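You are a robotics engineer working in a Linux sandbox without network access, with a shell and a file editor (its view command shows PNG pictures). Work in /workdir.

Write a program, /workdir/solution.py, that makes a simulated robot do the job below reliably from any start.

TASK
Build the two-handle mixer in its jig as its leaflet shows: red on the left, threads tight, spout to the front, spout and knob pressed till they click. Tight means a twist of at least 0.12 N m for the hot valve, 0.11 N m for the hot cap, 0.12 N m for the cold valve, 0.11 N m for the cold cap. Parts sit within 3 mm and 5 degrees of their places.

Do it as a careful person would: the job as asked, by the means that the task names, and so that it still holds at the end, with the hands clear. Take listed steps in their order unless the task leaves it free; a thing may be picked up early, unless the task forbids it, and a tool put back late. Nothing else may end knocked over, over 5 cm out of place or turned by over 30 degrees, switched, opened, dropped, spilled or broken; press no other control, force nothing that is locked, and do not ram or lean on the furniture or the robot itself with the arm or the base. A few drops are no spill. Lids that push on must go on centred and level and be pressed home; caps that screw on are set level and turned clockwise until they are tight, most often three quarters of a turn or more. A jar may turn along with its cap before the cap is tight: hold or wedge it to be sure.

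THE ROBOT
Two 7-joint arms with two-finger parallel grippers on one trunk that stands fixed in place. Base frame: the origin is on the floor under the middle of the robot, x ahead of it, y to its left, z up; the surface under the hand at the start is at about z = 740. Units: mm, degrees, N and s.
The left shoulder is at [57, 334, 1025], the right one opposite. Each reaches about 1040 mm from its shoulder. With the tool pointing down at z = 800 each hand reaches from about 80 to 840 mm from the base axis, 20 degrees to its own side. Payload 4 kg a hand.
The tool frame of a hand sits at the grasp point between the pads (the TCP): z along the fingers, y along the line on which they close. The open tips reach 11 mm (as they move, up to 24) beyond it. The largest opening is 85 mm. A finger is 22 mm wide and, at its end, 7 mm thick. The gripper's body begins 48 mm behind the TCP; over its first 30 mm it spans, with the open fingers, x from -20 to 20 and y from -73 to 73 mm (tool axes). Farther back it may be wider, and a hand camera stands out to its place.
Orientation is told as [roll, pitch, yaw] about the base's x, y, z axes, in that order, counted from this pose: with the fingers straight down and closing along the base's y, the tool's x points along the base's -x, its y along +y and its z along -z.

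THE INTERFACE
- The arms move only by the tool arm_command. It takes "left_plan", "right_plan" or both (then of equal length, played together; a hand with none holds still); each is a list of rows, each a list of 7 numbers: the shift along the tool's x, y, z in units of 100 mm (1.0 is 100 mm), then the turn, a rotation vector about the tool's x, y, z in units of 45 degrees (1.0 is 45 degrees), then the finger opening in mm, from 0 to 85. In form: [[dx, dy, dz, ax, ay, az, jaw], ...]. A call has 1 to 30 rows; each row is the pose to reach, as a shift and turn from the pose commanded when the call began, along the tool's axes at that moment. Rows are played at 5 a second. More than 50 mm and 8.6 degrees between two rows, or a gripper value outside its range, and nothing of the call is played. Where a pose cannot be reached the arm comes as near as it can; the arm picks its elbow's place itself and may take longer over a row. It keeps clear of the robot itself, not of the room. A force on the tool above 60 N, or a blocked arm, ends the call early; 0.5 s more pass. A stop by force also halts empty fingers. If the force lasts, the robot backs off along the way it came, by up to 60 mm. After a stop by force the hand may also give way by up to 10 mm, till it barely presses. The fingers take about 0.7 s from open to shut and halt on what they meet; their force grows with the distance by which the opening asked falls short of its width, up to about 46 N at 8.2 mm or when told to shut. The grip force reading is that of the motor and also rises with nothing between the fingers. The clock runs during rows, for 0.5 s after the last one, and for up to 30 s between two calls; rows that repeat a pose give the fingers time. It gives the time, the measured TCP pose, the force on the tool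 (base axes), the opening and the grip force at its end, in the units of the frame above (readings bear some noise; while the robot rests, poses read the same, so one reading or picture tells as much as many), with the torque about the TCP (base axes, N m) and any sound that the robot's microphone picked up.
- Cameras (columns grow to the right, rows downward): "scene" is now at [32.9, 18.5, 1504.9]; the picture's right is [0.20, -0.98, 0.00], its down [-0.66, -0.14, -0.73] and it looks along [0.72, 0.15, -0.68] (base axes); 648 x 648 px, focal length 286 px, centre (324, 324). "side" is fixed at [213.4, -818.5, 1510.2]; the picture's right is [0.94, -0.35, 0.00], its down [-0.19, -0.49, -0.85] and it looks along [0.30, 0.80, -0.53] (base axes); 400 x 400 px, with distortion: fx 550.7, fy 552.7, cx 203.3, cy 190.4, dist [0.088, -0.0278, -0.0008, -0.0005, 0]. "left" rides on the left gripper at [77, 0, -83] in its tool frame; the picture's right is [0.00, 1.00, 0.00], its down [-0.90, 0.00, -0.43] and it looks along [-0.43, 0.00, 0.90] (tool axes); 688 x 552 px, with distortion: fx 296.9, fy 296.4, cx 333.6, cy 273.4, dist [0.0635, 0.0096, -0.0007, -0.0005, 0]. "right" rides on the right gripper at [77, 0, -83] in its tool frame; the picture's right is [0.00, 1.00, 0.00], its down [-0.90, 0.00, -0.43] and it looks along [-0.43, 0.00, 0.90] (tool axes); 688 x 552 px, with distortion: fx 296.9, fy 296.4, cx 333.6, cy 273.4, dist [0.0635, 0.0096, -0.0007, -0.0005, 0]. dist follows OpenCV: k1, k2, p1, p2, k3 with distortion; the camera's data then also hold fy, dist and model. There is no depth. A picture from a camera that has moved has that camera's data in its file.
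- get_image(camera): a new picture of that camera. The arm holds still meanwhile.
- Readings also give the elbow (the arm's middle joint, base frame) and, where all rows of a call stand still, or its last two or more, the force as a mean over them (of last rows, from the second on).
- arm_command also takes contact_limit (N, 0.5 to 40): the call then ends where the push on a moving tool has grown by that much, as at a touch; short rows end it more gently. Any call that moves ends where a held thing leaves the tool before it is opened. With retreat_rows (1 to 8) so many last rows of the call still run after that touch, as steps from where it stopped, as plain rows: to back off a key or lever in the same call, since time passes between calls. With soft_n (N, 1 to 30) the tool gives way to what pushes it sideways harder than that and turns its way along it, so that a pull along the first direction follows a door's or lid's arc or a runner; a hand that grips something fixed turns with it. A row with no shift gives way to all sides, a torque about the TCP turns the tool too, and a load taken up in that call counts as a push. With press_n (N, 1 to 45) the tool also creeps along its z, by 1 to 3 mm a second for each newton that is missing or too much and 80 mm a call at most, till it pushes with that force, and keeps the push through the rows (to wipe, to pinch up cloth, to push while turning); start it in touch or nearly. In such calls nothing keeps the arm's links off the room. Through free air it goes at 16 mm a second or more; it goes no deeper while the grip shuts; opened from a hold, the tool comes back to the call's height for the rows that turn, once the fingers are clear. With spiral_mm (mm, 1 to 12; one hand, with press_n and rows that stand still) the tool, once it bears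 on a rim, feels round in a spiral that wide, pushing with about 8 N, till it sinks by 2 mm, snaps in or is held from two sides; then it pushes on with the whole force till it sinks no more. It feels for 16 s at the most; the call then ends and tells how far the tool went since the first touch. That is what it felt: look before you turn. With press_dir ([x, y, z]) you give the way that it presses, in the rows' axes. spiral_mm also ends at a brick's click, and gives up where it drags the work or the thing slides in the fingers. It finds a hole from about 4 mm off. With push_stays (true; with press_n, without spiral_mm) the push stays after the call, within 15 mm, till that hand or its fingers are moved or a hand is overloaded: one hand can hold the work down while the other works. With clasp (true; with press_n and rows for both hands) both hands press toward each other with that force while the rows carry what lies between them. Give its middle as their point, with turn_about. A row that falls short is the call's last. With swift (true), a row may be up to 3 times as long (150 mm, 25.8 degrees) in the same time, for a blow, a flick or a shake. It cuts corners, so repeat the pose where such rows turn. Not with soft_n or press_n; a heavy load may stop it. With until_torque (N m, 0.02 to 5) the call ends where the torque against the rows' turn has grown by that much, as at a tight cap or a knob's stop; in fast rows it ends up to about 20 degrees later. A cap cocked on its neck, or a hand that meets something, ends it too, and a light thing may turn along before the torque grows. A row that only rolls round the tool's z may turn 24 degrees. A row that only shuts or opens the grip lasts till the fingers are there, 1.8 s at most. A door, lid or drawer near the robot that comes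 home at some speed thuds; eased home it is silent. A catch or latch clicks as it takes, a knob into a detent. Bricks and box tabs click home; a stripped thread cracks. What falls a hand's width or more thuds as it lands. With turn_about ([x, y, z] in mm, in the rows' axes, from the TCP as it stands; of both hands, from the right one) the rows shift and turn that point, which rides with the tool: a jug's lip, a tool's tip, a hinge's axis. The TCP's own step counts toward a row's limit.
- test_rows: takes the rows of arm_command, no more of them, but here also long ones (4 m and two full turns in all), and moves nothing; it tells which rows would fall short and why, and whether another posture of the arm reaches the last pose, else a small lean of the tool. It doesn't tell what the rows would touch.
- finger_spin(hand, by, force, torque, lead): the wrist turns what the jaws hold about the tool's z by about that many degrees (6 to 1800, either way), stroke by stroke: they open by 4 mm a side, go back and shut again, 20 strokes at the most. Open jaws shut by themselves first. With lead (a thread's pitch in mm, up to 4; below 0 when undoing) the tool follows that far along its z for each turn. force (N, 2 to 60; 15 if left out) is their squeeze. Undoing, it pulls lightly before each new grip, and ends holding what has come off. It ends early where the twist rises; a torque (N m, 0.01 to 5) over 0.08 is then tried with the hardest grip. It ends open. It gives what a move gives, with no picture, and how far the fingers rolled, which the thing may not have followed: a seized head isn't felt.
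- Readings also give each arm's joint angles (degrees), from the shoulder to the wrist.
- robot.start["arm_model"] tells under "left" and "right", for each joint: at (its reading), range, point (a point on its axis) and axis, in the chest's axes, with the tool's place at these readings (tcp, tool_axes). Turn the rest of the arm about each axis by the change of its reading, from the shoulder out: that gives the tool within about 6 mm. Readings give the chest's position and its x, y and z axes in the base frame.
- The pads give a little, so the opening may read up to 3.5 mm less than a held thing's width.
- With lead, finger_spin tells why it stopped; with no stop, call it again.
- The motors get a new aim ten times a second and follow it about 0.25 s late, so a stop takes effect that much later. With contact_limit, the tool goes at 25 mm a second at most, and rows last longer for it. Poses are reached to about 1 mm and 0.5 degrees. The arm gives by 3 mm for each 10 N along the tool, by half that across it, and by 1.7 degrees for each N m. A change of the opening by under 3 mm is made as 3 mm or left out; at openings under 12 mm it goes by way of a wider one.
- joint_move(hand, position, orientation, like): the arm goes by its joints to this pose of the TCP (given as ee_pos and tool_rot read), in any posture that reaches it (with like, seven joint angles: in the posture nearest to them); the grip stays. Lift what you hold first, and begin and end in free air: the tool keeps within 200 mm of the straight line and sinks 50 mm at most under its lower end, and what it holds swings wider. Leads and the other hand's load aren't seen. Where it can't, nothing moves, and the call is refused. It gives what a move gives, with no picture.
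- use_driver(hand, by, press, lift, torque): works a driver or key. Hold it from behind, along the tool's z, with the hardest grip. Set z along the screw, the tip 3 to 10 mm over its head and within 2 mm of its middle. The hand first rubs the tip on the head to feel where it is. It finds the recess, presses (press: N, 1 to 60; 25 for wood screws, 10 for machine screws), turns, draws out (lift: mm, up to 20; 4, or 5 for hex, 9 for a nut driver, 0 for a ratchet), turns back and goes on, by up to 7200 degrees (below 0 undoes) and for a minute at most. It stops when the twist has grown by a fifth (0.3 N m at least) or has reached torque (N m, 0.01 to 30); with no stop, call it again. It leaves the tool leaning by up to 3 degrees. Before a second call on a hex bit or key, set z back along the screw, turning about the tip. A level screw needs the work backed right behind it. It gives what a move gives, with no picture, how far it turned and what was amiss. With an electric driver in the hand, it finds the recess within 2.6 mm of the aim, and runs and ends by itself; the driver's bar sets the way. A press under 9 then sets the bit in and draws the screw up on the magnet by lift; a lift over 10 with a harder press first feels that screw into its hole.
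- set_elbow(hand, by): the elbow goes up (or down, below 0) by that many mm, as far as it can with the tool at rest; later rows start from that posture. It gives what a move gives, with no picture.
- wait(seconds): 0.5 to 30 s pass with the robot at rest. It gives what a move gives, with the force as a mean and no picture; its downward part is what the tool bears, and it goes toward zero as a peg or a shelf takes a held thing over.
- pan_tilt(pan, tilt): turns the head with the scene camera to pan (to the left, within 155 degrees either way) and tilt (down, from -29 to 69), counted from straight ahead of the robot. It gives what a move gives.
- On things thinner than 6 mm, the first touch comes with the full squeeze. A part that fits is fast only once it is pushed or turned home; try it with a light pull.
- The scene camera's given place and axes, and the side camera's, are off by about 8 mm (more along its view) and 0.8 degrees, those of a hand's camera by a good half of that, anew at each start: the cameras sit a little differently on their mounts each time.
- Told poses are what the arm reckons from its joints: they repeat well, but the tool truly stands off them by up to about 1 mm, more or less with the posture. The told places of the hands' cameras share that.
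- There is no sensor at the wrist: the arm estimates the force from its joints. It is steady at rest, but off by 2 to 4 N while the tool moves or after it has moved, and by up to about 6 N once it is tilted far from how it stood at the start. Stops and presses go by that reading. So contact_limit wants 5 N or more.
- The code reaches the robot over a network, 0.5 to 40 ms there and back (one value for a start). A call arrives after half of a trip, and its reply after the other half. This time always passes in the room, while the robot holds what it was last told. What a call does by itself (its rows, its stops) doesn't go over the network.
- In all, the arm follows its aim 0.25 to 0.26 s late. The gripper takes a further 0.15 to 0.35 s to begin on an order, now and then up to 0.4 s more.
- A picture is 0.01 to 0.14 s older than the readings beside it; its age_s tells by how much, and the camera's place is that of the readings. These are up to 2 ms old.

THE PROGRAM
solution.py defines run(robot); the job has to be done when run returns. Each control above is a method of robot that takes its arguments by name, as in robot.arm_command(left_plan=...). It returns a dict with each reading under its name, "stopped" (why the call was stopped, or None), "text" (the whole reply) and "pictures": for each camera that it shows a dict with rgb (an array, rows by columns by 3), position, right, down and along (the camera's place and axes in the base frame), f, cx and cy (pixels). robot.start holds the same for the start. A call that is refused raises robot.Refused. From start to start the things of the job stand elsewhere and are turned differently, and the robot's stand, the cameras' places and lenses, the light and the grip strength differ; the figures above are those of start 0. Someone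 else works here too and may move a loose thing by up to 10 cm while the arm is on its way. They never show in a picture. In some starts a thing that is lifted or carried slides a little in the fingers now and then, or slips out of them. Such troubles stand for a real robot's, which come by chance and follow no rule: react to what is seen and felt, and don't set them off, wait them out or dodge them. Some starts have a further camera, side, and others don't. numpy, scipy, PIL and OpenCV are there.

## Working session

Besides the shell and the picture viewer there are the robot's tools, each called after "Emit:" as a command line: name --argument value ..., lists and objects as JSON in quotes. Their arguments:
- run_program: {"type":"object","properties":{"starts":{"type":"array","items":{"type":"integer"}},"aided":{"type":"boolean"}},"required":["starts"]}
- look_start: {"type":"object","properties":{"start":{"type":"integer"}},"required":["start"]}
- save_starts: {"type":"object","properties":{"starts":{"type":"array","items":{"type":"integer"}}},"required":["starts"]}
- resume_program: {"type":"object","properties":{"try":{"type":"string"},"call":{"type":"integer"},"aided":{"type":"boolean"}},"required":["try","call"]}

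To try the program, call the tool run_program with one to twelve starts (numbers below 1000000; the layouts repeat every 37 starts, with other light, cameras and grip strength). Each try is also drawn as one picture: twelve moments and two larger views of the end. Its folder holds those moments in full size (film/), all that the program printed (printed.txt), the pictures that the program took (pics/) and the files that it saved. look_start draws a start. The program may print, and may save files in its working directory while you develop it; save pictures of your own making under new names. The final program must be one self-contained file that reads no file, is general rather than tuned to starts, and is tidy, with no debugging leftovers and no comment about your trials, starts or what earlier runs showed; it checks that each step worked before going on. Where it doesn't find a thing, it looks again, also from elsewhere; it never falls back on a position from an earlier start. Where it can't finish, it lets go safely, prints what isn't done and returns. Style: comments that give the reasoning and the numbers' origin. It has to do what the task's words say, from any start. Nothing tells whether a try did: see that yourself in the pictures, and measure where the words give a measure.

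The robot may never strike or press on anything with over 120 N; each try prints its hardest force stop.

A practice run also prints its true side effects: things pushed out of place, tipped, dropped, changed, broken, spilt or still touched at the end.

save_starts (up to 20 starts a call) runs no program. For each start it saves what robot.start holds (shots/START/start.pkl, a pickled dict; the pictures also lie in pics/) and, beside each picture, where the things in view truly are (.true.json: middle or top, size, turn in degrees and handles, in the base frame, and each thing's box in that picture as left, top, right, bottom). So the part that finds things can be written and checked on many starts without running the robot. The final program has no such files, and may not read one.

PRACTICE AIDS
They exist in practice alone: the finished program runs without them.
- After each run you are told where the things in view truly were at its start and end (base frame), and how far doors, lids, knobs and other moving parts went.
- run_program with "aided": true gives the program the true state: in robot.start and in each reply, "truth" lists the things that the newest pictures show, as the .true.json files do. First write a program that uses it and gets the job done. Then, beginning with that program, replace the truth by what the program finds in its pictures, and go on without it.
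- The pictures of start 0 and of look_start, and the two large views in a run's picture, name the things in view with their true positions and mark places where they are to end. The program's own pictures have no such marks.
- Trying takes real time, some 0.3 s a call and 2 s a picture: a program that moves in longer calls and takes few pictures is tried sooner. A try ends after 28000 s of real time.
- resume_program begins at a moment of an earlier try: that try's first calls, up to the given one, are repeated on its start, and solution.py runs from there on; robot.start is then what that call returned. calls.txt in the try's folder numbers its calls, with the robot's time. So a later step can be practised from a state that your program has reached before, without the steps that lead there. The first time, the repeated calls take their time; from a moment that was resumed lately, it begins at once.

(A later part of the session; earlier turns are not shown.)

```bash
cd /workdir; cat src/a_base.py src/b_vision.py
```

```text
import itertools
from contextlib import suppress
from functools import cache, cached_property
from typing import NamedTuple

import cv2
import numpy as np
from scipy import ndimage
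from scipy.optimize import least_squares
from scipy.spatial import cKDTree

# ------------------------------------------------------------------------------------------
# Geometry. Millimetres and degrees; a pose is a 4 x 4 matrix.
# ------------------------------------------------------------------------------------------
X, Y, Z = np.eye(3)


def unit(v):
    return v / (np.linalg.norm(v, axis=-1, keepdims=True) + 1e-12)


def shifted(x=0.0, y=0.0, z=0.0):
    pose = np.eye(4)
    pose[:3, 3] = x, y, z
    return pose


def turned(axis, degrees=1.0):
    """The turn by the rotation vector axis * degrees."""
    pose = np.eye(4)
    pose[:3, :3] = cv2.Rodrigues(np.radians(np.asarray(axis, float) * degrees))[0]
    return pose


def turned_about(point, axis, degrees=1.0):
    return shifted(*point) @ turned(axis, degrees) @ shifted(*-np.asarray(point))


def spun(pose, turns):
    return [pose @ turned(Z, turn) for turn in turns]


def rotation_vector(pose):
    return np.degrees(cv2.Rodrigues(np.ascontiguousarray(pose[:3, :3]))[0].ravel())


def apply(pose, points):
    return np.asarray(points) @ pose[:3, :3].T + pose[:3, 3]


def angle(a, b):
    return np.degrees(np.arccos(min(max(a @ b / np.sqrt((a @ a) * (b @ b)), -1.0), 1.0)))


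def swing(a, b):
    """The shortest turn that takes direction a to direction b."""
    return turned(unit(np.cross(a, b)), angle(a, b))


def heading(v):
    return np.degrees(np.arctan2(v[1], v[0]))


def wrap(degrees, period=360.0):
    return (degrees + period / 2) % period - period / 2


def tilt(pose):
    return angle(pose[:3, 2], Z)


inv = np.linalg.inv

# ------------------------------------------------------------------------------------------
# Shapes. The sizes were measured in close pictures taken with a calibrated hand camera.
# ------------------------------------------------------------------------------------------
# PLAIN has no colour to go by; VAGUE has no edge sharp enough to fit either.
CHROME, BRASS, RED, BLUE, WHITE, WOOD, HOLE, LETTER, PLAIN, VAGUE = range(10)


def lathe(profile, material, place=np.eye(4), facets=36):
    """Rings of a turned solid. A profile point is (r, z) or (r, z, material from here on);
    r < 0 stands for a hexagon with that distance to its flats."""
    phi = np.arange(facets) * 360.0 / facets
    circle = np.stack([np.cos(np.radians(phi)), np.sin(np.radians(phi)), 0 * phi], 1)
    hexagon = circle / np.cos(np.radians(wrap(phi, 60)))[:, None]
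    rings, materials = [], []
    for r, z, *change in profile:
        material = change[0] if change else material
        rings.append(apply(place, (circle * r if r >= 0 else hexagon * -r) + z * Z))
        materials.append(material)
    return rings, materials


def block(depth, width, bottom, top, material, corner=0.0, place=np.eye(4), hollow=0.0):
    """Rings of a box, with its upright corners rounded; the middle of its top may be left out."""
    half = np.array([depth, width]) / 2
    corners = half * [[1, -1], [1, 1], [-1, 1], [-1, -1], [1, -1]]
    line = np.vstack([np.linspace(a, b, int(np.linalg.norm(b - a) / 4), endpoint=False)
                      for a, b in zip(corners, corners[1:])])
    if corner:
        core = np.clip(line, corner - half, half - corner)
        line = core + corner * unit(line - core)
    rings = [apply(place, np.c_[line * scale, np.full(len(line), z)])
             for scale, z in ((hollow, bottom), (1, bottom), (1, top), (hollow, top))]
    return rings, [material] * 4


class Shape:
    """A surface made of sheets of rings: its faces, its possible edges and its voxels."""

    VOXEL = 0.8

    def __init__(self, *sheets, opaque=True):
        faces, edges, self.grids, self.opaque = [], [], [], opaque
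        for rings, materials in sheets:
            grid, paint = [rings[0]], []
            for a, b, material in zip(rings, rings[1:], materials):
                steps = int(np.ceil(np.linalg.norm(b - a, axis=1).max() / 3))
                grid += list(np.linspace(a, b, steps + 1)[1:])
                paint += [material] * steps
            grid = np.array(grid)
            self.grids.append(grid)
            ahead = np.roll(grid, -1, 1)
            area = np.cross(ahead[:-1] - grid[1:], ahead[1:] - grid[:-1]) / 2
            normal = unit(area)
            paint = np.broadcast_to(np.array(paint)[:, None, None], normal.shape[:2] + (1,))
            middle = (grid[1:] + grid[:-1] + ahead[1:] + ahead[:-1]) / 4
            faces.append(np.dstack([middle, area, paint]).reshape(-1, 7))
            # Each edge with its ends, its two faces and their materials: round, then along.
            edges.append(np.dstack([grid[1:-1], ahead[1:-1], normal[:-1], normal[1:],
                                    paint[:-1], paint[1:]]).reshape(-1, 14))
            edges.append(np.dstack([grid[:-1], grid[1:], np.roll(normal, 1, 1), normal,
                                    paint, paint]).reshape(-1, 14))
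        faces, edges = np.vstack(faces), np.vstack(edges)
        self.points, self.paint = faces[:, :3], faces[:, 6].astype(int)
        self.normals, self.areas = unit(faces[:, 3:6]), np.linalg.norm(faces[:, 3:6], axis=1)
        edges = edges[(edges[:, 12:] != VAGUE).any(1)]
        self.edge_points = (edges[:, :3] + edges[:, 3:6]) / 2
        self.edge_steps = edges[:, 3:6] - edges[:, :3]
        self.edge_faces = edges[:, 6:12].reshape(-1, 2, 3)
        self.creased = ((self.edge_faces.prod(1).sum(1) < np.cos(np.radians(25)))
                        | (edges[:, 12] != edges[:, 13]) & (edges[:, 13] != LETTER))
        vertices = np.vstack([grid.reshape(-1, 3) for grid in self.grids])
        self.low, self.high = vertices.min(0), vertices.max(0)
        self.centre = (self.low + self.high) / 2
        self.radius = np.linalg.norm(vertices - self.centre, axis=1).max()
        # One vertex for each 2.5 mm cell is dense enough to test clearances.
        self.cloud = vertices[np.unique(np.round(vertices / 2.5), axis=0, return_index=True)[1]]
        self.sample = self.cloud[np.linspace(0, len(self.cloud) - 1, 48).astype(int)]

    @cached_property
    def voxels(self):
        solid = np.zeros(((self.high - self.low) / self.VOXEL).astype(int) + 4, bool)
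        for grid in self.grids:
            closed = np.concatenate([grid, grid[:, :1]], 1).astype(np.float32)
            dense = cv2.resize(closed, None, fx=8, fy=6).reshape(-1, 3)
            solid[tuple(((dense - self.low) / self.VOXEL + 1.5).astype(int).T)] = True
        return ndimage.binary_fill_holes(solid)

    def hides(self, points, eye):
        """Which of the points (in the shape's frame) this solid hides from the eye."""
        ray = unit(eye - points)
        with np.errstate(divide="ignore", invalid="ignore"):
            ends = np.stack([(self.low - points) / ray, (self.high - points) / ray])
        enter, leave = np.maximum(ends.min(0).max(1), 0.5), ends.max(0).min(1)
        hidden = (leave > enter) & self.opaque
        if hidden.any():
            steps = np.linspace(enter[hidden], leave[hidden], int(min(self.radius, 40)) + 10)
            cells = (points[hidden] + steps[..., None] * ray[hidden] - self.low) / self.VOXEL + 1.5
            hidden[hidden] = self.voxels[tuple(cells.astype(int).T)].any(1)
        return hidden

    def outline(self, eye):
        """Indices of the edges that show from the eye: creases and the silhouette."""
        facing = np.einsum("nij,nj->ni", self.edge_faces, eye - self.edge_points) > 0
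        drawn = np.flatnonzero((facing[:, 0] != facing[:, 1]) | (facing[:, 0] & self.creased))
        lifted = self.edge_points[drawn] + 1.2 * unit(self.edge_faces[drawn].sum(1))
        return drawn[~self.hides(lifted, eye)]


def valve_shape(colour):
    return Shape(lathe([(0, 0), (8, 0), (9, 1), (9, 12), (-11, 12), (-11, 21, colour), (-11, 32),
                        (6.5, 32), (6.5, 37.7), (3.8, 37.7, BRASS), (3.8, 57), (2.6, 57),
                        (2.6, 66.2), (1.8, 67), (0, 67)], BRASS))


def cap_shape(colour):
    return Shape(lathe([(0, 0), (3.3, 0, colour), (12, 0), (12, 13), (10.6, 15), (4, 15, LETTER),
                        (0, 15)], HOLE))


def handle_shape():
    hub = lathe([(4.3, 1.2), (5.5, 0), (11, 0), (11, 20), (5.5, 20), (4.3, 18.8), (4.3, 1.2)],
                CHROME)
    arm = [(0, 9), (3.5, 9)] + [(5.5 * np.sin(phi), 23.5 - 5.5 * np.cos(phi))
                                for phi in np.linspace(0.69, np.pi, 9)]
    return Shape(hub, *(lathe(arm, CHROME, shifted(z=10) @ turned(Z, spin) @ turned(Y, 90), 16)
                        for spin in (0, 90, 180, 270)))


def spout_stem():
    """Spigot, collar and riser."""
    return lathe([(0, 0), (8, 0), (9, 1), (9, 26, CHROME), (16, 26), (16, 29), (9, 37), (9, 113)],
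                 BRASS, facets=24)


def spout_shape():
    """The stem on the z axis, a half circle towards x, and the nozzle."""
    rings, materials = spout_stem()
    tube = rings[-1]
    rings += [apply(turned_about((45, 0, 113), Y, bend), tube) for bend in range(6, 181, 6)]
    nozzle, _ = lathe([(9, 118), (10.7, 118), (10.7, 133), (0, 133)], CHROME,
                      turned_about((45, 0, 113), Y, 180), 24)
    rings += nozzle
    return Shape((rings, materials + [CHROME] * (len(rings) - len(materials))))


def tube(x, y, outer, inner, bottom, top, material):
    return lathe([(inner, bottom), (outer, bottom), (outer, top), (inner, top), (inner, bottom)],
                 material, shifted(x, y))


TABLE_TOP = 740.0
# The work frame lies on the board's top, under the spout's hub; x points to the back.
BOARD_LOW, BOARD_HIGH = np.array([-120.0, -340.0]), np.array([200.0, 340.0])
BOARD_THICKNESS = 10.0
PORT_Y, PORT_TOP, PLATE_TOP, HUB_TOP = 51.0, 70.0, 56.0, 86.0
GUIDE_X, GUIDE_TOP = 34.0, 63.0
HOT_HOLDER, COLD_HOLDER = (-65.0, 140.0), (-65.0, -140.0)
ROD_STAND, SPOUT_STAND = (130.0, -150.0), (140.0, 140.0)
PEG_X, PEG_Y = 25.0, 160.0


def fixture_shapes():
    """What is fixed to the board: the body in its jig, and the parts' wooden holders."""
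    def socket(x, y, outer, mouth, bore, top, material, sides):
        return lathe([(0, 38), (outer, 38, sides), (outer, top, material), (mouth, top, VAGUE),
                      (bore, top - mouth + bore), (bore, 40), (0, 40)], VAGUE, shifted(x, y))

    sheets = {
        "hot port": socket(0, PORT_Y, 14.5, 10.6, 9.5, PORT_TOP, BRASS, BRASS),
        "cold port": socket(0, -PORT_Y, 14.5, 10.6, 9.5, PORT_TOP, BRASS, BRASS),
        "hot holder": tube(*HOT_HOLDER, 17, 9.5, 0, 13, WOOD),
        "cold holder": tube(*COLD_HOLDER, 17, 9.5, 0, 13, WOOD),
        "rod stand": tube(*ROD_STAND, 10, 3, 0, 24, WOOD),
        "spout stand": tube(*SPOUT_STAND, 17, 9.5, 0, 24, WOOD),
        "hub": socket(0, 0, 16, 10.7, 9.5, HUB_TOP, CHROME, VAGUE),
        "guide": socket(GUIDE_X, 0, 8, 4, 3.3, GUIDE_TOP, CHROME, VAGUE),
        "jig": block(50, 170, 0, 36, WOOD),
        "plate": block(51, 159, 36, PLATE_TOP, VAGUE, corner=14),
        "hot peg": tube(PEG_X, PEG_Y, 3.5, 0.1, 0, 12, VAGUE),
        "cold peg": tube(PEG_X, -PEG_Y, 3.5, 0.1, 0, 12, VAGUE),
    }
    return {name: Shape(sheet) for name, sheet in sheets.items()}


ROD_PROFILE = [(0, 0), (2.5, 0), (2.5, 81), (5, 81), (5, 85), (2.5, 85), (2.5, 94), (1.5, 95), (0, 95)]
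SHAPES = {
    "hot valve": valve_shape(RED),
    "cold valve": valve_shape(BLUE),
    "shroud": Shape(lathe([(19.5, 0), (21.7, 0), (19, 32.3), (16, 38), (7, 38), (7, 36), (15, 36),
                           (17, 32), (19.5, 0)], CHROME)),
    "handle": handle_shape(),
    "hot cap": cap_shape(RED),
    "cold cap": cap_shape(BLUE),
    "rod": Shape(lathe(ROD_PROFILE, CHROME, facets=20)),
    # Lying, the rod's flanks mirror the board, and all that shows is a bright streak.
    "lying rod": Shape(lathe(ROD_PROFILE, VAGUE, facets=20),
                       lathe([(0, 0.5), (1.6, 0.5), (1.6, 82), (2.8, 82), (2.8, 86.5), (1.6, 86.5),
                              (1.6, 93), (0, 93)], CHROME, facets=20), opaque=False),
    "knob": Shape(lathe([(0, 10), (2.8, 10), (2.8, 0), (7.5, 0), (7.5, 15.5), (4, 20), (0, 20)],
                        WHITE, facets=24)),
    "ring": Shape(lathe([(16.8, 1), (17.8, 0), (21, 0), (21, 16), (17.8, 16), (16.8, 15),
                         (16.8, 1)], CHROME, facets=48)),
    "spout": spout_shape(),
    "stem": Shape(spout_stem()),
}
FIXTURES = fixture_shapes()
BOARD = Shape(block(*BOARD_HIGH - BOARD_LOW, -BOARD_THICKNESS, 0, PLAIN, hollow=0.99,
                    place=shifted(*(BOARD_LOW + BOARD_HIGH) / 2)), opaque=False)
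# The leaflet, 420 mm wide, leans back behind the board, up to 60 mm off its middle.
LEAFLET = np.array([(222 + 0.6 * z, y, z) for y in range(-270, 271, 10) for z in range(0, 270, 10)])


class Thing:
    """A shape at a pose. Its tag stays the same wherever it is put."""

    def __init__(self, kind, pose, shape=None, tag=None):
        self.kind, self.pose, self.shape = kind, pose, shape or SHAPES[kind]
        self.tag = tag or object()

    def at(self, pose):
        return Thing(self.kind, pose, self.shape, self.tag)

    @property
    def centre(self):
        return apply(self.pose, self.shape.centre)

    @property
    def cloud(self):
        return apply(self.pose, self.shape.cloud)

    @property
    def sample(self):
        return apply(self.pose, self.shape.sample)


# ------------------------------------------------------------------------------------------
# The hand, in its tool frame, as measured in pictures taken by the other hand.
# ------------------------------------------------------------------------------------------
CAMERA_IN_TOOL, CAMERA_DOWN = np.array([77.0, 0.0, -83.0]), np.array([-0.9, 0.0, -0.43])
PAD_HALF_WIDTH, PAD_LENGTH = 11.0, 37.0


def tip_reach(opening):
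    """How far the tips stand beyond the TCP: the fingers swing on 57 mm links, which gives
    the stated 11 mm when open and 24 mm when nearly shut."""
    return np.sqrt(57.15 ** 2 - (opening / 2 - 5.4) ** 2) - 32.5


def hand_boxes(opening):
    """The hand as boxes [low, high] for y >= 0; the other half is their mirror image."""
    y, tip = opening / 2, tip_reach(opening)
    return np.array([
        [(-11, y, tip - 38), (11, y + 7, tip)],                     # pad
        [(-9, y + 7, tip - 38), (9, y + 14.5, tip - 6)],            # finger behind the pad
        [(-14, y + 1, tip - 54), (14, y + 31, tip - 38)],           # knuckle
        [(-18, y * 0.7, -48), (18, min(y + 43, 76), tip - 54)],     # links
        [(-20, 0, -100), (20, min(y + 56, 76), -48)],               # palm
        [(-42, 0, -350), (42, 42, -98)],                            # wrist
        [(-56, 0, -120), (-30, 20, -83)],                           # plug
        [(30, 0, -128), (98, 14, -83)],                             # camera and its bracket
        [(30, 0, -168), (80, 47, -136)],                            # the arm's sensor head
< truncated lines 335-385 >
...p2, _ = self.distortion
        depth = np.maximum(points[..., 2], 1.0)
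        x, y = np.clip(points[..., 0] / depth, -3, 3), np.clip(points[..., 1] / depth, -3, 3)
        r2 = x * x + y * y
        grow = 1 + k1 * r2 + k2 * r2 * r2
        return self.middle + self.focal * np.stack(
            [x * grow + 2 * p1 * x * y + p2 * (r2 + 2 * x * x),
             y * grow + 2 * p2 * x * y + p1 * (r2 + 2 * y * y)], -1)

    def project(self, points):
        return self.pixels(apply(inv(self.camera), points))

    def shows(self, points, margin=None):
        """Which points lie in the picture and not behind the hand."""
        uv = self.project(points)
        border = 6 + (margin or 0)
        inside = ((uv > border) & (uv < self.size - 1 - border)).all(-1)
        to_tool = inv(self.tool)
        eye = apply(to_tool, self.camera[:3, 3])
        rays = apply(to_tool, points) - eye + 1e-9
        margin = self.arm.mount_doubt if margin is None else margin
        for low, high in both_halves(hand_boxes(self.opening)[:5]):
            ends = np.stack([(low - margin - eye) / rays, (high + margin - eye) / rays])
            enter, leave = ends.min(0).max(-1), ends.max(0).min(-1)
            inside &= ~((enter < leave) & (enter < 1) & (leave > 0))
        return inside

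    @cached_property
    def image(self):
        """The square root evens out the contrast between shadow and light."""
        roots = cv2.GaussianBlur(np.sqrt(self.rgb.astype(np.float32) + 4), (0, 0), 0.8)
        return (1024 * roots).astype(np.int16)

    def gradient(self):
        """Size and direction of the colour gradient."""
        smooth = cv2.GaussianBlur(self.image.astype(np.float32), (0, 0), 0.6)
        gx, gy = (cv2.Sobel(smooth, -1, *order) / 8 for order in ((1, 0), (0, 1)))
        xx, yy, xy = (np.einsum("ijk,ijk->ij", a, b) for a, b in ((gx, gx), (gy, gy), (gx, gy)))
        size = np.sqrt((xx + yy + np.hypot(xx - yy, 2 * xy)) / 2)
        return size, np.arctan2(2 * xy, xx - yy) / 2

    @cached_property
    def grain(self):
        """Most of a picture is bare board or table, so the median gradient is its noise."""
        return max(float(np.median(self.gradient()[0][:self.size[1] // 2])), 38.0)

    @cached_property
    def edges(self):
        """Thin edges, from 0 (grain, soft shadows) to 255 (sharp and clear)."""
        size, direction = self.gradient()
        u, v = np.meshgrid(*(np.arange(n, dtype=np.float32) for n in self.size))
        du, dv = np.cos(direction), np.sin(direction)
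        beside = {k: cv2.remap(size, u + k * du, v + k * dv, cv2.INTER_LINEAR)
                  for k in (-3, -1, 1, 3)}
        height = (size - np.minimum(beside[-3], beside[3])) / self.grain
        crest = (size >= beside[-1]) & (size > beside[1])
        return (255 * crest * np.clip((height - 1.5) / 3, 0, 1)).astype(np.uint8)

    @cached_property
    def edge_maps(self):
        """For each direction, how near an edge of about that direction is, from 0 to 255.
        The slack is what SEARCH_STEP makes in pixels on the table."""
        slack = SEARCH_STEP * 0.8 * self.focal[0] / (self.camera[2, 3] - TABLE_TOP)
        slack = np.clip(slack, 1.5, 3.5)
        reach = np.arange(-int(2 * slack), int(2 * slack) + 1)
        maps, direction = [], self.gradient()[1]
        for k in range(DIRECTIONS):
            agree = np.cos(direction - k * np.pi / DIRECTIONS) ** 2
            found = (self.edges * np.clip((agree - 0.72) / 0.2, 0, 1)).astype(np.uint8)
            for axis in (0, 1):
                fading = [cv2.convertScaleAbs(found, alpha=np.exp(-0.5 * (d / slack) ** 2))
                          for d in reach]
                found = np.max([np.roll(image, d, axis) for image, d in zip(fading, reach)], 0)
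            maps.append(found)
        return np.array(maps)

    @cached_property
    def paints(self):
        """For each pixel, one bit for each material whose colour it has. Colours are logarithms
        of red and blue over green, less the board's, which takes out the light's and the camera's
        cast. So measured, the table and the knob lie at (0.1, -0.2), wood at (0.3, -0.5), brass
        at (0.35, -1.2), red at (1.3, -0.3) and blue at (-0.5, 0.5); the limits lie between."""
        r, g, b = cv2.split(np.log((cv2.GaussianBlur(self.rgb, (0, 0), 0.8) + np.float32(3))
                                   / (self.arm.board_colour + 3).astype(np.float32)))
        x, y = r - g, b - g
        red = x + 0.45 * y > 0.25
        blue = (y > 0.2) | ((y > 0.03) & (y + 0.6 * x > 0.09))
        grey = ~red & ~blue & (y > -0.36)
        # A cap's white letter is a thin stroke in which even the weakest channel is bright.
        weakest = np.log(self.rgb.min(2) + np.float32(10))
        stroke = cv2.morphologyEx(weakest, cv2.MORPH_TOPHAT, np.ones((11, 11))) > 0.5
        letter = ndimage.maximum_filter(stroke, 9)
        maps = {HOLE: ~letter, LETTER: letter, CHROME: grey, RED: red, BLUE: blue,
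                BRASS: ~red & (y < -0.55), WOOD: ~red & (y < -0.3) & (y > -0.8),
                WHITE: grey & (y < -0.07) & (g > -0.45)}
        return sum(found.astype(np.uint8) << material for material, found in maps.items())

    def strangeness(self, known, points):
        """How many edges that the known things don't account for lie round each point: their
        length in a square of 30 mm, in units of its side."""
        edges = self.edges.copy()
        for thing in known:
            cloud = apply(inv(self.camera) @ thing.pose, thing.shape.cloud)
            uv = self.pixels(cloud[cloud[:, 2] > 30]).astype(np.int32)
            for u, v in uv[((uv > -5) & (uv < self.size + 5)).all(1)].tolist():
                cv2.circle(edges, (u, v), 4, 0, -1)
        total = cv2.integral(edges) / 255
        half = 15 * self.focal[0] / np.linalg.norm(points - self.camera[:3, 3], axis=1)[:, None]
        (u0, v0), (u1, v1) = (np.clip(self.project(points) + d, 0, self.size).astype(int).T
                              for d in (-half, half))
        return (total[v1, u1] - total[v0, u1] - total[v1, u0] + total[v0, u0]) / (2 * half[:, 0])

    def sample(self, image, uv):
        u, v = np.clip(np.round(uv), 0, self.size - 1).astype(int).T
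        return image[v.T, u.T]

    def hidden(self, points, others):
        return ~self.shows(points) | screened(points, self.camera[:3, 3], others)

    def outline(self, thing, others=()):
        """The thing's visible edge points (in its own frame), their pixels, the edges' normals
        in the picture, and their lengths in pixels."""
        shape = thing.shape
        drawn = shape.outline(apply(inv(thing.pose), self.camera[:3, 3]))
        drawn = drawn[~self.hidden(apply(thing.pose, shape.edge_points[drawn]), others)]
        points = shape.edge_points[drawn]
        to_camera = inv(self.camera) @ thing.pose
        uv = self.pixels(apply(to_camera, points))
        step = 2 * (self.pixels(apply(to_camera, points + shape.edge_steps[drawn] / 2)) - uv)
        return points, uv, unit(step[:, ::-1] * [-1, 1]), np.linalg.norm(step, axis=1)

    def nearest_edges(self, uv, normals, reach):
        """For each pixel the offset along its normal to the likeliest edge within reach, and
        how clear (0 to 1) that edge is."""
        offsets = np.arange(-reach - 3, reach + 3.01, 0.5)
        lines = uv[:, None] + offsets[:, None] * normals[:, None]
        along = (normals[:, ::-1] * [-1, 1])[:, None]
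        rows = [cv2.remap(self.image, (lines + k * along).astype(np.float32), None,
                          cv2.INTER_CUBIC, borderMode=cv2.BORDER_REPLICATE).astype(np.float32)
                for k in (-1.5, 0, 1.5)]
        profile = sum(rows) / 3
        slope = np.linalg.norm(profile[:, 2:] - profile[:, :-2], axis=2)
        sideways = np.linalg.norm(rows[2] - rows[0], axis=2)[:, 5:-5] / 3
        left, mid, right = slope[:, 3:-5], slope[:, 4:-4], slope[:, 5:-3]
        height = (mid - np.minimum(slope[:, :-8], slope[:, 8:])) / self.grain
        clear = (np.clip((height - 1.0) / 3, 0, 1) * (mid >= left) * (mid > right)
                 * np.clip(2 - 3.5 * sideways / (mid + 1e-6), 0, 1))
        offsets = offsets[5:-5] + 0.25 * (left - right) / np.minimum(left - 2 * mid + right, -1e-6)
        pick = np.argmax(clear * mid ** 0.3 * np.exp(-np.minimum((offsets / reach) ** 2, 9)), 1)
        index = np.arange(len(uv))
        return offsets[index, pick], clear[index, pick]


def solve(things, views, to_camera, x, spread, reaches, update, others):
    """Edge fit of parameters x, which are expected within the spread of 0. The things are given
    in one frame, which to_camera(x, view) takes to a camera's and update(x) to the base's.
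    Each round looks for edges within a shorter reach."""
    spread = np.asarray(spread, float)
    for reach in reaches:
        pairs, frame = [], update(x)
        for thing, view in itertools.product(things, views):
            placed = thing.at(frame @ thing.pose)
            points, uv, normals, length = view.outline(
                placed, [other for other in others if other.tag is not thing.tag])
            if len(points):
                offset, clear = view.nearest_edges(uv, normals, reach)
                pairs.append((view, apply(thing.pose, points), uv + offset[:, None] * normals,
                              normals, clear * np.minimum(length, 5) / 5))
        if not pairs:
            break

        def misses(x):
            return np.concatenate([
                ((view.pixels(apply(to_camera(x, view), points)) - edge) * normals).sum(1)
                for view, points, edge, normals, _ in pairs])

        trust = np.concatenate([pair[-1] for pair in pairs])
        miss = misses(x)
        slopes = np.stack([(misses(x + 0.01 * e) - miss) / 0.01 for e in np.eye(len(x))], 1)
        step = np.zeros(len(x))
        for _ in range(6):  # reweighted least squares: stray edges lose their say
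            weight = trust / (1 + ((miss + slopes @ step) / (0.3 * reach)) ** 2)
            step = -np.linalg.solve(slopes.T * weight @ slopes + np.diag(spread ** -2),
                                    slopes.T @ (weight * miss) + x / spread ** 2)
        x = x + step
    update(x)
    return x


def refine(thing, views, others=(), spread=(5, 5, 5, 10, 10, 10), reaches=(4, 3, 2, 1.5, 1.5),
           axes=np.eye(4)):
    """The thing moved to where it fits the pictures best. spread is how far it may be off,
    along and about the given axes through its centre."""
    pivot = axes.copy()
    pivot[:3, 3] = thing.centre
    rest = inv(pivot) @ thing.pose
    to_view = {view: inv(view.camera) for view in views}

    def pose(x):
        return pivot @ shifted(*x[:3]) @ turned(x[3:]) @ rest

    x = solve([thing.at(np.eye(4))], views, lambda x, view: to_view[view] @ pose(x), np.zeros(6),
              spread, reaches, pose, others)
    return thing.at(pose(x))


def agreement(thing, views, others=()):
    """The share of the thing's visible outline that has an edge under it."""
    others = [other for other in others if other.tag is not thing.tag]
    found = total = 0.0
    for view in views:
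        points, uv, normals, length = view.outline(thing, others)
        if len(points):
            offset, clear = view.nearest_edges(uv, normals, 2.0)
            found += length @ (clear * np.exp(-np.minimum((offset / 1.3) ** 2, 9)))
            total += length.sum()
    return found / max(total, 40.0)  # under 40 pixels of outline prove little


def likeness(thing, views, others=()):
    """The agreement of the outline, lessened by the share of the surface that is off colour."""
    others = [other for other in others if other.tag is not thing.tag]
    right = []
    for view in views:
        eye = apply(inv(thing.pose), view.camera[:3, 3]) - thing.shape.centre
        _, _, faces, paint = sketch(thing.shape, tuple(np.round(8 * unit(eye))))
        faces = apply(thing.pose, faces)
        seen = ~view.hidden(faces, others)
        u, v = np.round(view.project(faces[seen])).astype(int).T
        right += list(view.paints[v, u] >> paint[seen] & 1)
    return agreement(thing, views, others) * sum(right) / max(len(right), 4)


@cache
def sketch(shape, direction):
    """A few points of the outline as seen from a direction, the edges' ways there, and a few
    points of the surface with their paint."""
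    eye = shape.centre + 250 * unit(np.array(direction))
    drawn = shape.outline(eye)
    facing = (shape.normals * unit(eye - shape.points)).sum(1)
    faces = np.flatnonzero((facing > 0.3) & (shape.paint < PLAIN))
    faces = faces[~shape.hides(shape.points[faces] + 1.2 * shape.normals[faces], eye)]
    length = np.linalg.norm(np.cross(shape.edge_steps[drawn], unit(eye - shape.centre)), axis=1)

    def spread(indices, weights, count):
        total = np.cumsum(weights)
        return indices[np.searchsorted(total, (np.arange(count) + 0.5) / count * total[-1])]

    area, paint = (facing * shape.areas)[faces], shape.paint[faces]
    drawn = spread(drawn, length, 64)
    faces = spread(faces, area / np.bincount(paint, area)[paint], 24)  # each paint counts alike
    return shape.edge_points[drawn], shape.edge_steps[drawn], shape.points[faces], shape.paint[faces]


def slide(shape, poses, views, reach):
    """Slide the shape over the table from each pose, by up to reach either way.
    Returns each pose's best score and that pose moved to its best place."""
    steps = np.arange(-reach, reach + 0.1, SEARCH_STEP)
    shifts = np.stack(np.meshgrid(steps, steps, [0.0]), -1).reshape(-1, 3)
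    centre = apply(poses[0], shape.centre)
    edge_score = paint_score = 0.0
    for view in views:
        width, area = view.size[0], view.size.prod()
        to_camera = inv(view.camera) @ poses
        eyes = np.round(8 * unit(inv(to_camera)[:, :3, 3] - shape.centre))
        points, ways, faces, paint = map(np.array, zip(*(sketch(shape, tuple(eye)) for eye in eyes)))
        uv, ahead, face_uv = (
            view.pixels(local @ to_camera[:, :3, :3].transpose(0, 2, 1) + to_camera[:, None, :3, 3])
            for local in (points, points + ways / 2, faces))
        way = ahead - uv
        sector = np.round(np.arctan2(way[..., 0], -way[..., 1]) / np.pi * DIRECTIONS) % DIRECTIONS
        moves = (np.round(view.project(centre + shifts) - view.project(centre)) @ (1, width))

        def slid(maps, pixels, layer=0):
            index = (layer * area + np.round(pixels) @ (1, width)).astype(np.int32)
            return maps.take(index[..., None] + moves.astype(np.int32), mode="clip")

        edge_score += slid(view.edge_maps, uv, sector).mean(1) / 255 / len(views)
        right = slid(view.paints, face_uv) >> paint[..., None].astype(np.uint8) & 1
        paint_score += right.mean(1) / len(views)
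    score = edge_score * paint_score ** 2
    best = poses.copy()
    best[:, :3, 3] += shifts[score.argmax(1)]
    return score.max(1), best
```

```bash
cd /workdir; sed -n 330,341p src/a_base.py; sed -n 1,48p src/b_vision.py; cat src/c_arm.py
```

```text
        [(-20, 0, -100), (20, min(y + 56, 76), -48)],               # palm
        [(-42, 0, -350), (42, 42, -98)],                            # wrist
        [(-56, 0, -120), (-30, 20, -83)],                           # plug
        [(30, 0, -128), (98, 14, -83)],                             # camera and its bracket
        [(30, 0, -168), (80, 47, -136)],                            # the arm's sensor head
    ], float)


def both_halves(boxes):
    mirrored = boxes.copy()
    mirrored[:, :, 1] = -boxes[:, ::-1, 1]
    return np.concatenate([boxes, mirrored])


# ------------------------------------------------------------------------------------------
# Vision. Chrome mirrors whatever is near, so things are known by their edges: a shape is laid
# over several pictures at once, and colour only tells the painted parts from each other.
# ------------------------------------------------------------------------------------------
DIRECTIONS = 8     # edge directions that the search tells apart
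SEARCH_STEP = 2.0  # and the places


def screened(points, eye, things):
    """Which of the points the things hide from the eye."""
    hidden = np.zeros(len(points), bool)
    if len(points):
        rays = unit(eye - points)
        for thing in things:
            aside = np.linalg.norm(np.cross(thing.centre - points, rays), axis=1)
            if aside.min() < thing.shape.radius:
                local = inv(thing.pose)
                hidden |= thing.shape.hides(apply(local, points + 1.5 * rays), apply(local, eye))
    return hidden


class View:
    """A picture from a hand's camera, or from the head's if no arm is given."""

    def __init__(self, picture, arm=None):
        self.arm = arm
        self.tool, self.opening = (arm.pose, arm.gap) if arm else (None, None)
        self.rgb = np.ascontiguousarray(picture["rgb"])
        self.size = np.array(self.rgb.shape[1::-1])
        self.focal = np.array([picture["f"], picture.get("fy", picture["f"])])
        self.middle = np.array([picture["cx"], picture["cy"]]) - 0.5  # told from a pixel's corner
        self.distortion = picture.get("dist", np.zeros(5))
        self.told = shifted(*picture["position"])
        self.told[:3, :3] = np.stack([picture[axis] for axis in ("right", "down", "along")], 1)

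    @property
    def camera(self):
        return self.told @ self.arm.mount if self.arm else self.told

    def pixels(self, points):
        """Where points given in the camera's frame show."""
        k1, k2, p1, p2, _ = self.distortion
        depth = np.maximum(points[..., 2], 1.0)
        x, y = np.clip(points[..., 0] / depth, -3, 3), np.clip(points[..., 1] / depth, -3, 3)
        r2 = x * x + y * y
        grow = 1 + k1 * r2 + k2 * r2 * r2


# ------------------------------------------------------------------------------------------
# The arms.
# ------------------------------------------------------------------------------------------
FINGERS_DOWN = np.diag([-1.0, 1.0, -1.0, 1.0])
ROW_SHIFT, ROW_TURN, ROWS = 40.0, 8.0, 30  # a little inside the stated limits
OPEN = 85.0
FOLDED = 330.0  # from shoulder to wrist; any nearer, elbow and wrist come to their ends
LOWEST_ELBOW = 1030.0  # three rows may lower it by 150 mm, and it meets the table at 810
TOUCH = 8.0  # N: twice the error of the force reading on a moving tool


class Trouble(Exception):
    """A step went otherwise than planned; it may be tried again."""


class Lost(Trouble):
    """A part was sought everywhere in vain."""


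def tool_pose(position, camera_side, lean=(0.0, 0.0, 0.0)):
    """The fingers down and the camera towards a heading, then leant by a rotation vector."""
    return shifted(*position) @ turned(lean) @ turned(Z, camera_side + 180) @ FINGERS_DOWN


def side_and_lean(tool):
    lean = swing(-Z, tool[:3, 2])
    return heading(lean[:3, :3].T @ tool[:3, 0]), rotation_vector(lean)


def backed_off(tool, distance):
    return tool @ shifted(z=-distance)


def raised(pose, height):
    return shifted(z=height) @ pose


class Arm:
    def __init__(self, robot, readings, name):
        self.robot, self.readings, self.name = robot, readings, name
        self.side = 1 if name == "left" else -1
        model = readings["arm_model"][name]
        shoulder, elbow, wrist = np.array(model["point"])[[1, 3, 5]]
        self.shoulder = shoulder + readings["chest position"]
        self.upper_arm, self.forearm, self.hand = np.linalg.norm(
            [elbow - shoulder, wrist - elbow, model["tcp"] - wrist], axis=1)
        self.stretch = self.upper_arm + self.forearm - 14  # a straight elbow stalls the arm
        self.mount, self.mount_doubt = np.eye(4), 6.0  # the camera's error, till it is known
        self.aim, self.jaw = self.pose, OPEN  # what the arm was told last; rows count from there
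        self.at_work = False  # from a grip till the next move away
        self.rest_posture = None

    def call(self, control, **arguments):
        try:
            reply = getattr(self.robot, control)(**arguments)
        except self.robot.Refused as refusal:
            raise Trouble(f"a call was refused: {refusal}") from None
        self.readings.update(reply)
        if any(line.startswith("heard") and ("snap" in line or "click" in line)
               for line in reply["text"].splitlines()):
            self.readings["clicked"] = True
        return reply

    def reading(self, name):
        return np.array(self.readings[f"{self.name}_{name}"], float)

    @property
    def gap(self):
        return float(self.reading("finger_gap"))

    @property
    def pose(self):
        roll, pitch, yaw = self.reading("tool_rot")
        return (shifted(*self.reading("ee_pos")) @ turned(Z, yaw) @ turned(Y, pitch)
                @ turned(X, roll) @ FINGERS_DOWN)

    def look(self):
        return View(self.call("get_image", camera=self.name)["pictures"][self.name], self)

    # What the arm can reach.
    def span(self, tool):
        """From the shoulder to the wrist."""
        return tool[:3, 3] - self.hand * tool[:3, 2] - self.shoulder

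    def roll(self, tool):
        """About the last joint's angle: 0 with the camera on the side away from the shoulder."""
        return wrap(side_and_lean(tool)[0] - heading(self.span(tool)))

    def effort(self, tool):
        """0 for an easy pose, about 1 close to a limit, infinite beyond."""
        span, fingers = self.span(tool), tool[:3, 2]
        length, lean = np.linalg.norm(span), angle(fingers, -Z)
        if not FOLDED < length < self.stretch or lean > 92 or span[0] < 120:
            return np.inf
        out = span / length
        along = (self.upper_arm ** 2 - self.forearm ** 2 + length ** 2) / (2 * length)

        def elbow(side):
            return along * out + np.sqrt(self.upper_arm ** 2 - along ** 2) * unit(side - side @ out * out)

        # The arm tends to swing its elbow to the side opposite to where the fingers point, and
        # can't raise it from there unless the wrist is bent well backward.
        swung = elbow(-fingers)
        backward = angle(span - swung, out) - angle(fingers, out)
        sag = -swung[2] if backward < 25 else -np.inf
        near = 1 + np.array([(length - self.stretch) / 40, (sag - 15) / 100,
                             (angle(span - elbow(Z), fingers) - 110) / 20,  # joint 6 ends at 117
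                             (abs(self.roll(tool)) - 155 + lean / 3) / 60])  # joint 7 at 175
        return np.inf if near.max() > 1 else float((np.maximum(near, 0) ** 2).sum())

    def within_reach(self, tool):
        """The pose, moved level to or from the shoulder as far as the arm's length asks."""
        span = self.span(tool)
        level = span * [1, 1, 0]
        length = np.clip(np.linalg.norm(span), FOLDED, self.stretch)
        return shifted(*unit(level) * np.sqrt(max(length ** 2 - span[2] ** 2, 0)) - level) @ tool

    def way(self, start, goal, step=ROW_SHIFT):
        """Poses from start to goal, the wrist rolling the way round that its last joint can."""
        (side, lean), (goal_side, goal_lean) = side_and_lean(start), side_and_lean(goal)
        twist = wrap(goal_side - side)
        roll = self.roll(start)
        if abs(roll) > 150:  # which end of its range the joint is at, only the reading tells
            roll = -self.side * self.reading("joint angles")[6]
        roll += twist + wrap(heading(self.span(start)) - heading(self.span(goal)))
        if abs(roll - self.roll(goal)) > 180 and abs(twist) > 10:
            twist -= 360 * np.sign(roll - self.roll(goal))
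        shift = goal[:3, 3] - start[:3, 3]
        count = int(max(np.linalg.norm(shift) / step,
                        (abs(twist) + np.linalg.norm(goal_lean - lean)) / ROW_TURN)) + 1
        return [tool_pose(start[:3, 3] + t * shift, side + t * twist, lean + t * (goal_lean - lean))
                for t in np.arange(1, count + 1) / count]

    # Moves.
    def play(self, poses, **options):
        """Go through the poses. Returns why the arm stopped early, or None."""
        if np.linalg.norm(rotation_vector(inv(self.aim) @ poses[0])) > ROW_TURN + 0.3:
            poses = [*self.way(self.aim, poses[0]), *poses[1:]]
        for first in range(0, len(poses), ROWS):
            steps = [inv(self.aim) @ pose for pose in poses[first:first + ROWS]]
            rows = [[*(step[:3, 3] / 100).tolist(), *(rotation_vector(step) / 45).tolist(),
                     float(self.jaw)] for step in steps]
            reply = self.call("arm_command", **{f"{self.name}_plan": rows}, **options)
            stopped = reply["stopped"] or ("out of reach" if "out of reach" in reply["text"] else None)
            self.note_aim(self.aim @ steps[-1], stopped or "press_n" in options)
            if "left the tool" in (stopped or ""):
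                raise Trouble("the part slipped out of the fingers")
            if stopped:
                return stopped
        return None

    def note_aim(self, told, changed):
        """The tool ends at random within about 1 mm of its aim, so the readings correct the
        reckoned aim only little by little, unless the call has changed it. They don't while
        the fingers are at work: a fixed part draws the tool off an aim that stays as it was."""
        off = inv(told) @ self.pose
        shift, turn = off[:3, 3], rotation_vector(off)
        astray = np.linalg.norm(shift) > 2.5 or np.linalg.norm(turn) > 1.5
        share = 1 if changed else 0 if self.at_work else 1 if astray else 0.25
        self.aim = told @ shifted(*share * shift) @ turned(turn, share)

    def follow(self, poses):
        stopped = self.play(poses)
        if stopped:
            raise Trouble(f"the {self.name} arm stopped: {stopped}")

    def move(self, goal, step=ROW_SHIFT):
        self.at_work = False
        self.follow(self.way(self.aim, goal, step))

    def sweep(self, poses):
        """Go through poses in free air. A hand that leans far draws the elbow down to the table,
        so it goes a few rows at a time and the elbow is raised in between."""
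        poses = [self.aim] + [self.within_reach(pose) for pose in poses]
        poses = [pose for leg in itertools.pairwise(poses) for pose in self.way(*leg, ROW_SHIFT + 5)]
        for leaning, run in itertools.groupby(poses, lambda pose: angle(pose[:3, 2], -Z) > 50):
            for rows in itertools.batched(run, 3 if leaning else ROWS):
                self.follow(rows)
                if self.reading("elbow")[2] < LOWEST_ELBOW:
                    self.call("set_elbow", hand=self.name, by=120)

    @property
    def parking(self):
        return tool_pose((340, 430 * self.side, 990), 0)

    @property
    def contorted(self):
        """Whether the wrist is bent backward or the forearm is turned over."""
        forearm, wrist = self.reading("joint angles")[4:6]
        return wrist < 0 or abs(forearm) > 100

    def unwind(self):
        """Go to the parking place by the joints, into the posture that the arm first had there."""
        self.call("joint_move", hand=self.name, position=self.parking[:3, 3].tolist(),
                  orientation=[0, 0, 180], like=self.rest_posture.tolist())
        self.aim = self.pose

    def feel(self, goal):
        """Go slowly towards the goal till something is touched. Returns how far short it ends.
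        The force reading may end the move in free air, so a touch has to repeat."""
        direction = unit(goal[:3, 3] - self.aim[:3, 3])
        for _ in range(6):
            before = self.pose[:3, 3]
            stopped = self.play(self.way(self.aim, goal, 10), contact_limit=TOUCH)
            if not stopped or direction @ (self.pose[:3, 3] - before) < 1.0:
                break
        return direction @ (goal[:3, 3] - self.pose[:3, 3])

    def grip(self, jaw):
        self.jaw, self.at_work = min(jaw, OPEN), True
        self.play([self.aim])

    @property
    def push(self):
        return self.reading("ft_force")[2]

    @property
    def bending(self):
        """How far the tool gives way, upward and outward, for each newton that it pushes down
        with (as read off the told poses under load)."""
        return 0.55 * Z + 0.17 * unit(self.span(self.aim) * [1, 1, 0])

    @property
    def downward(self):
        return (self.aim[:3, :3].T @ -Z).tolist()

    def press(self, force, point):
        """Push straight down with this force for a moment. The rows keep the fingertips over the
        point while the arm bends, so that they don't drag the part sideways."""
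        tips = apply(self.pose, tip_reach(self.gap) * Z)
        back = (point - tips - (force - self.push) * self.bending) * [1, 1, 0]
        rows = [shifted(*back * (1 - 0.7 ** k) / (1 - 0.7 ** 6)) @ self.aim for k in range(1, 7)]
        return self.play(rows, press_n=force, press_dir=self.downward)

    def spiral(self):
        self.play([self.aim] * 6, press_n=12, press_dir=self.downward, spiral_mm=4)

    def ease(self, at_rest):
        """Take the push off, lest the arm spring forward when the fingers open. at_rest: the
        push that was read in free air."""
        for _ in range(3):
            if self.push - at_rest > 4:
                self.move(shifted(*(self.push - at_rest) * self.bending) @ self.aim, 5)
                self.aim = self.pose
```

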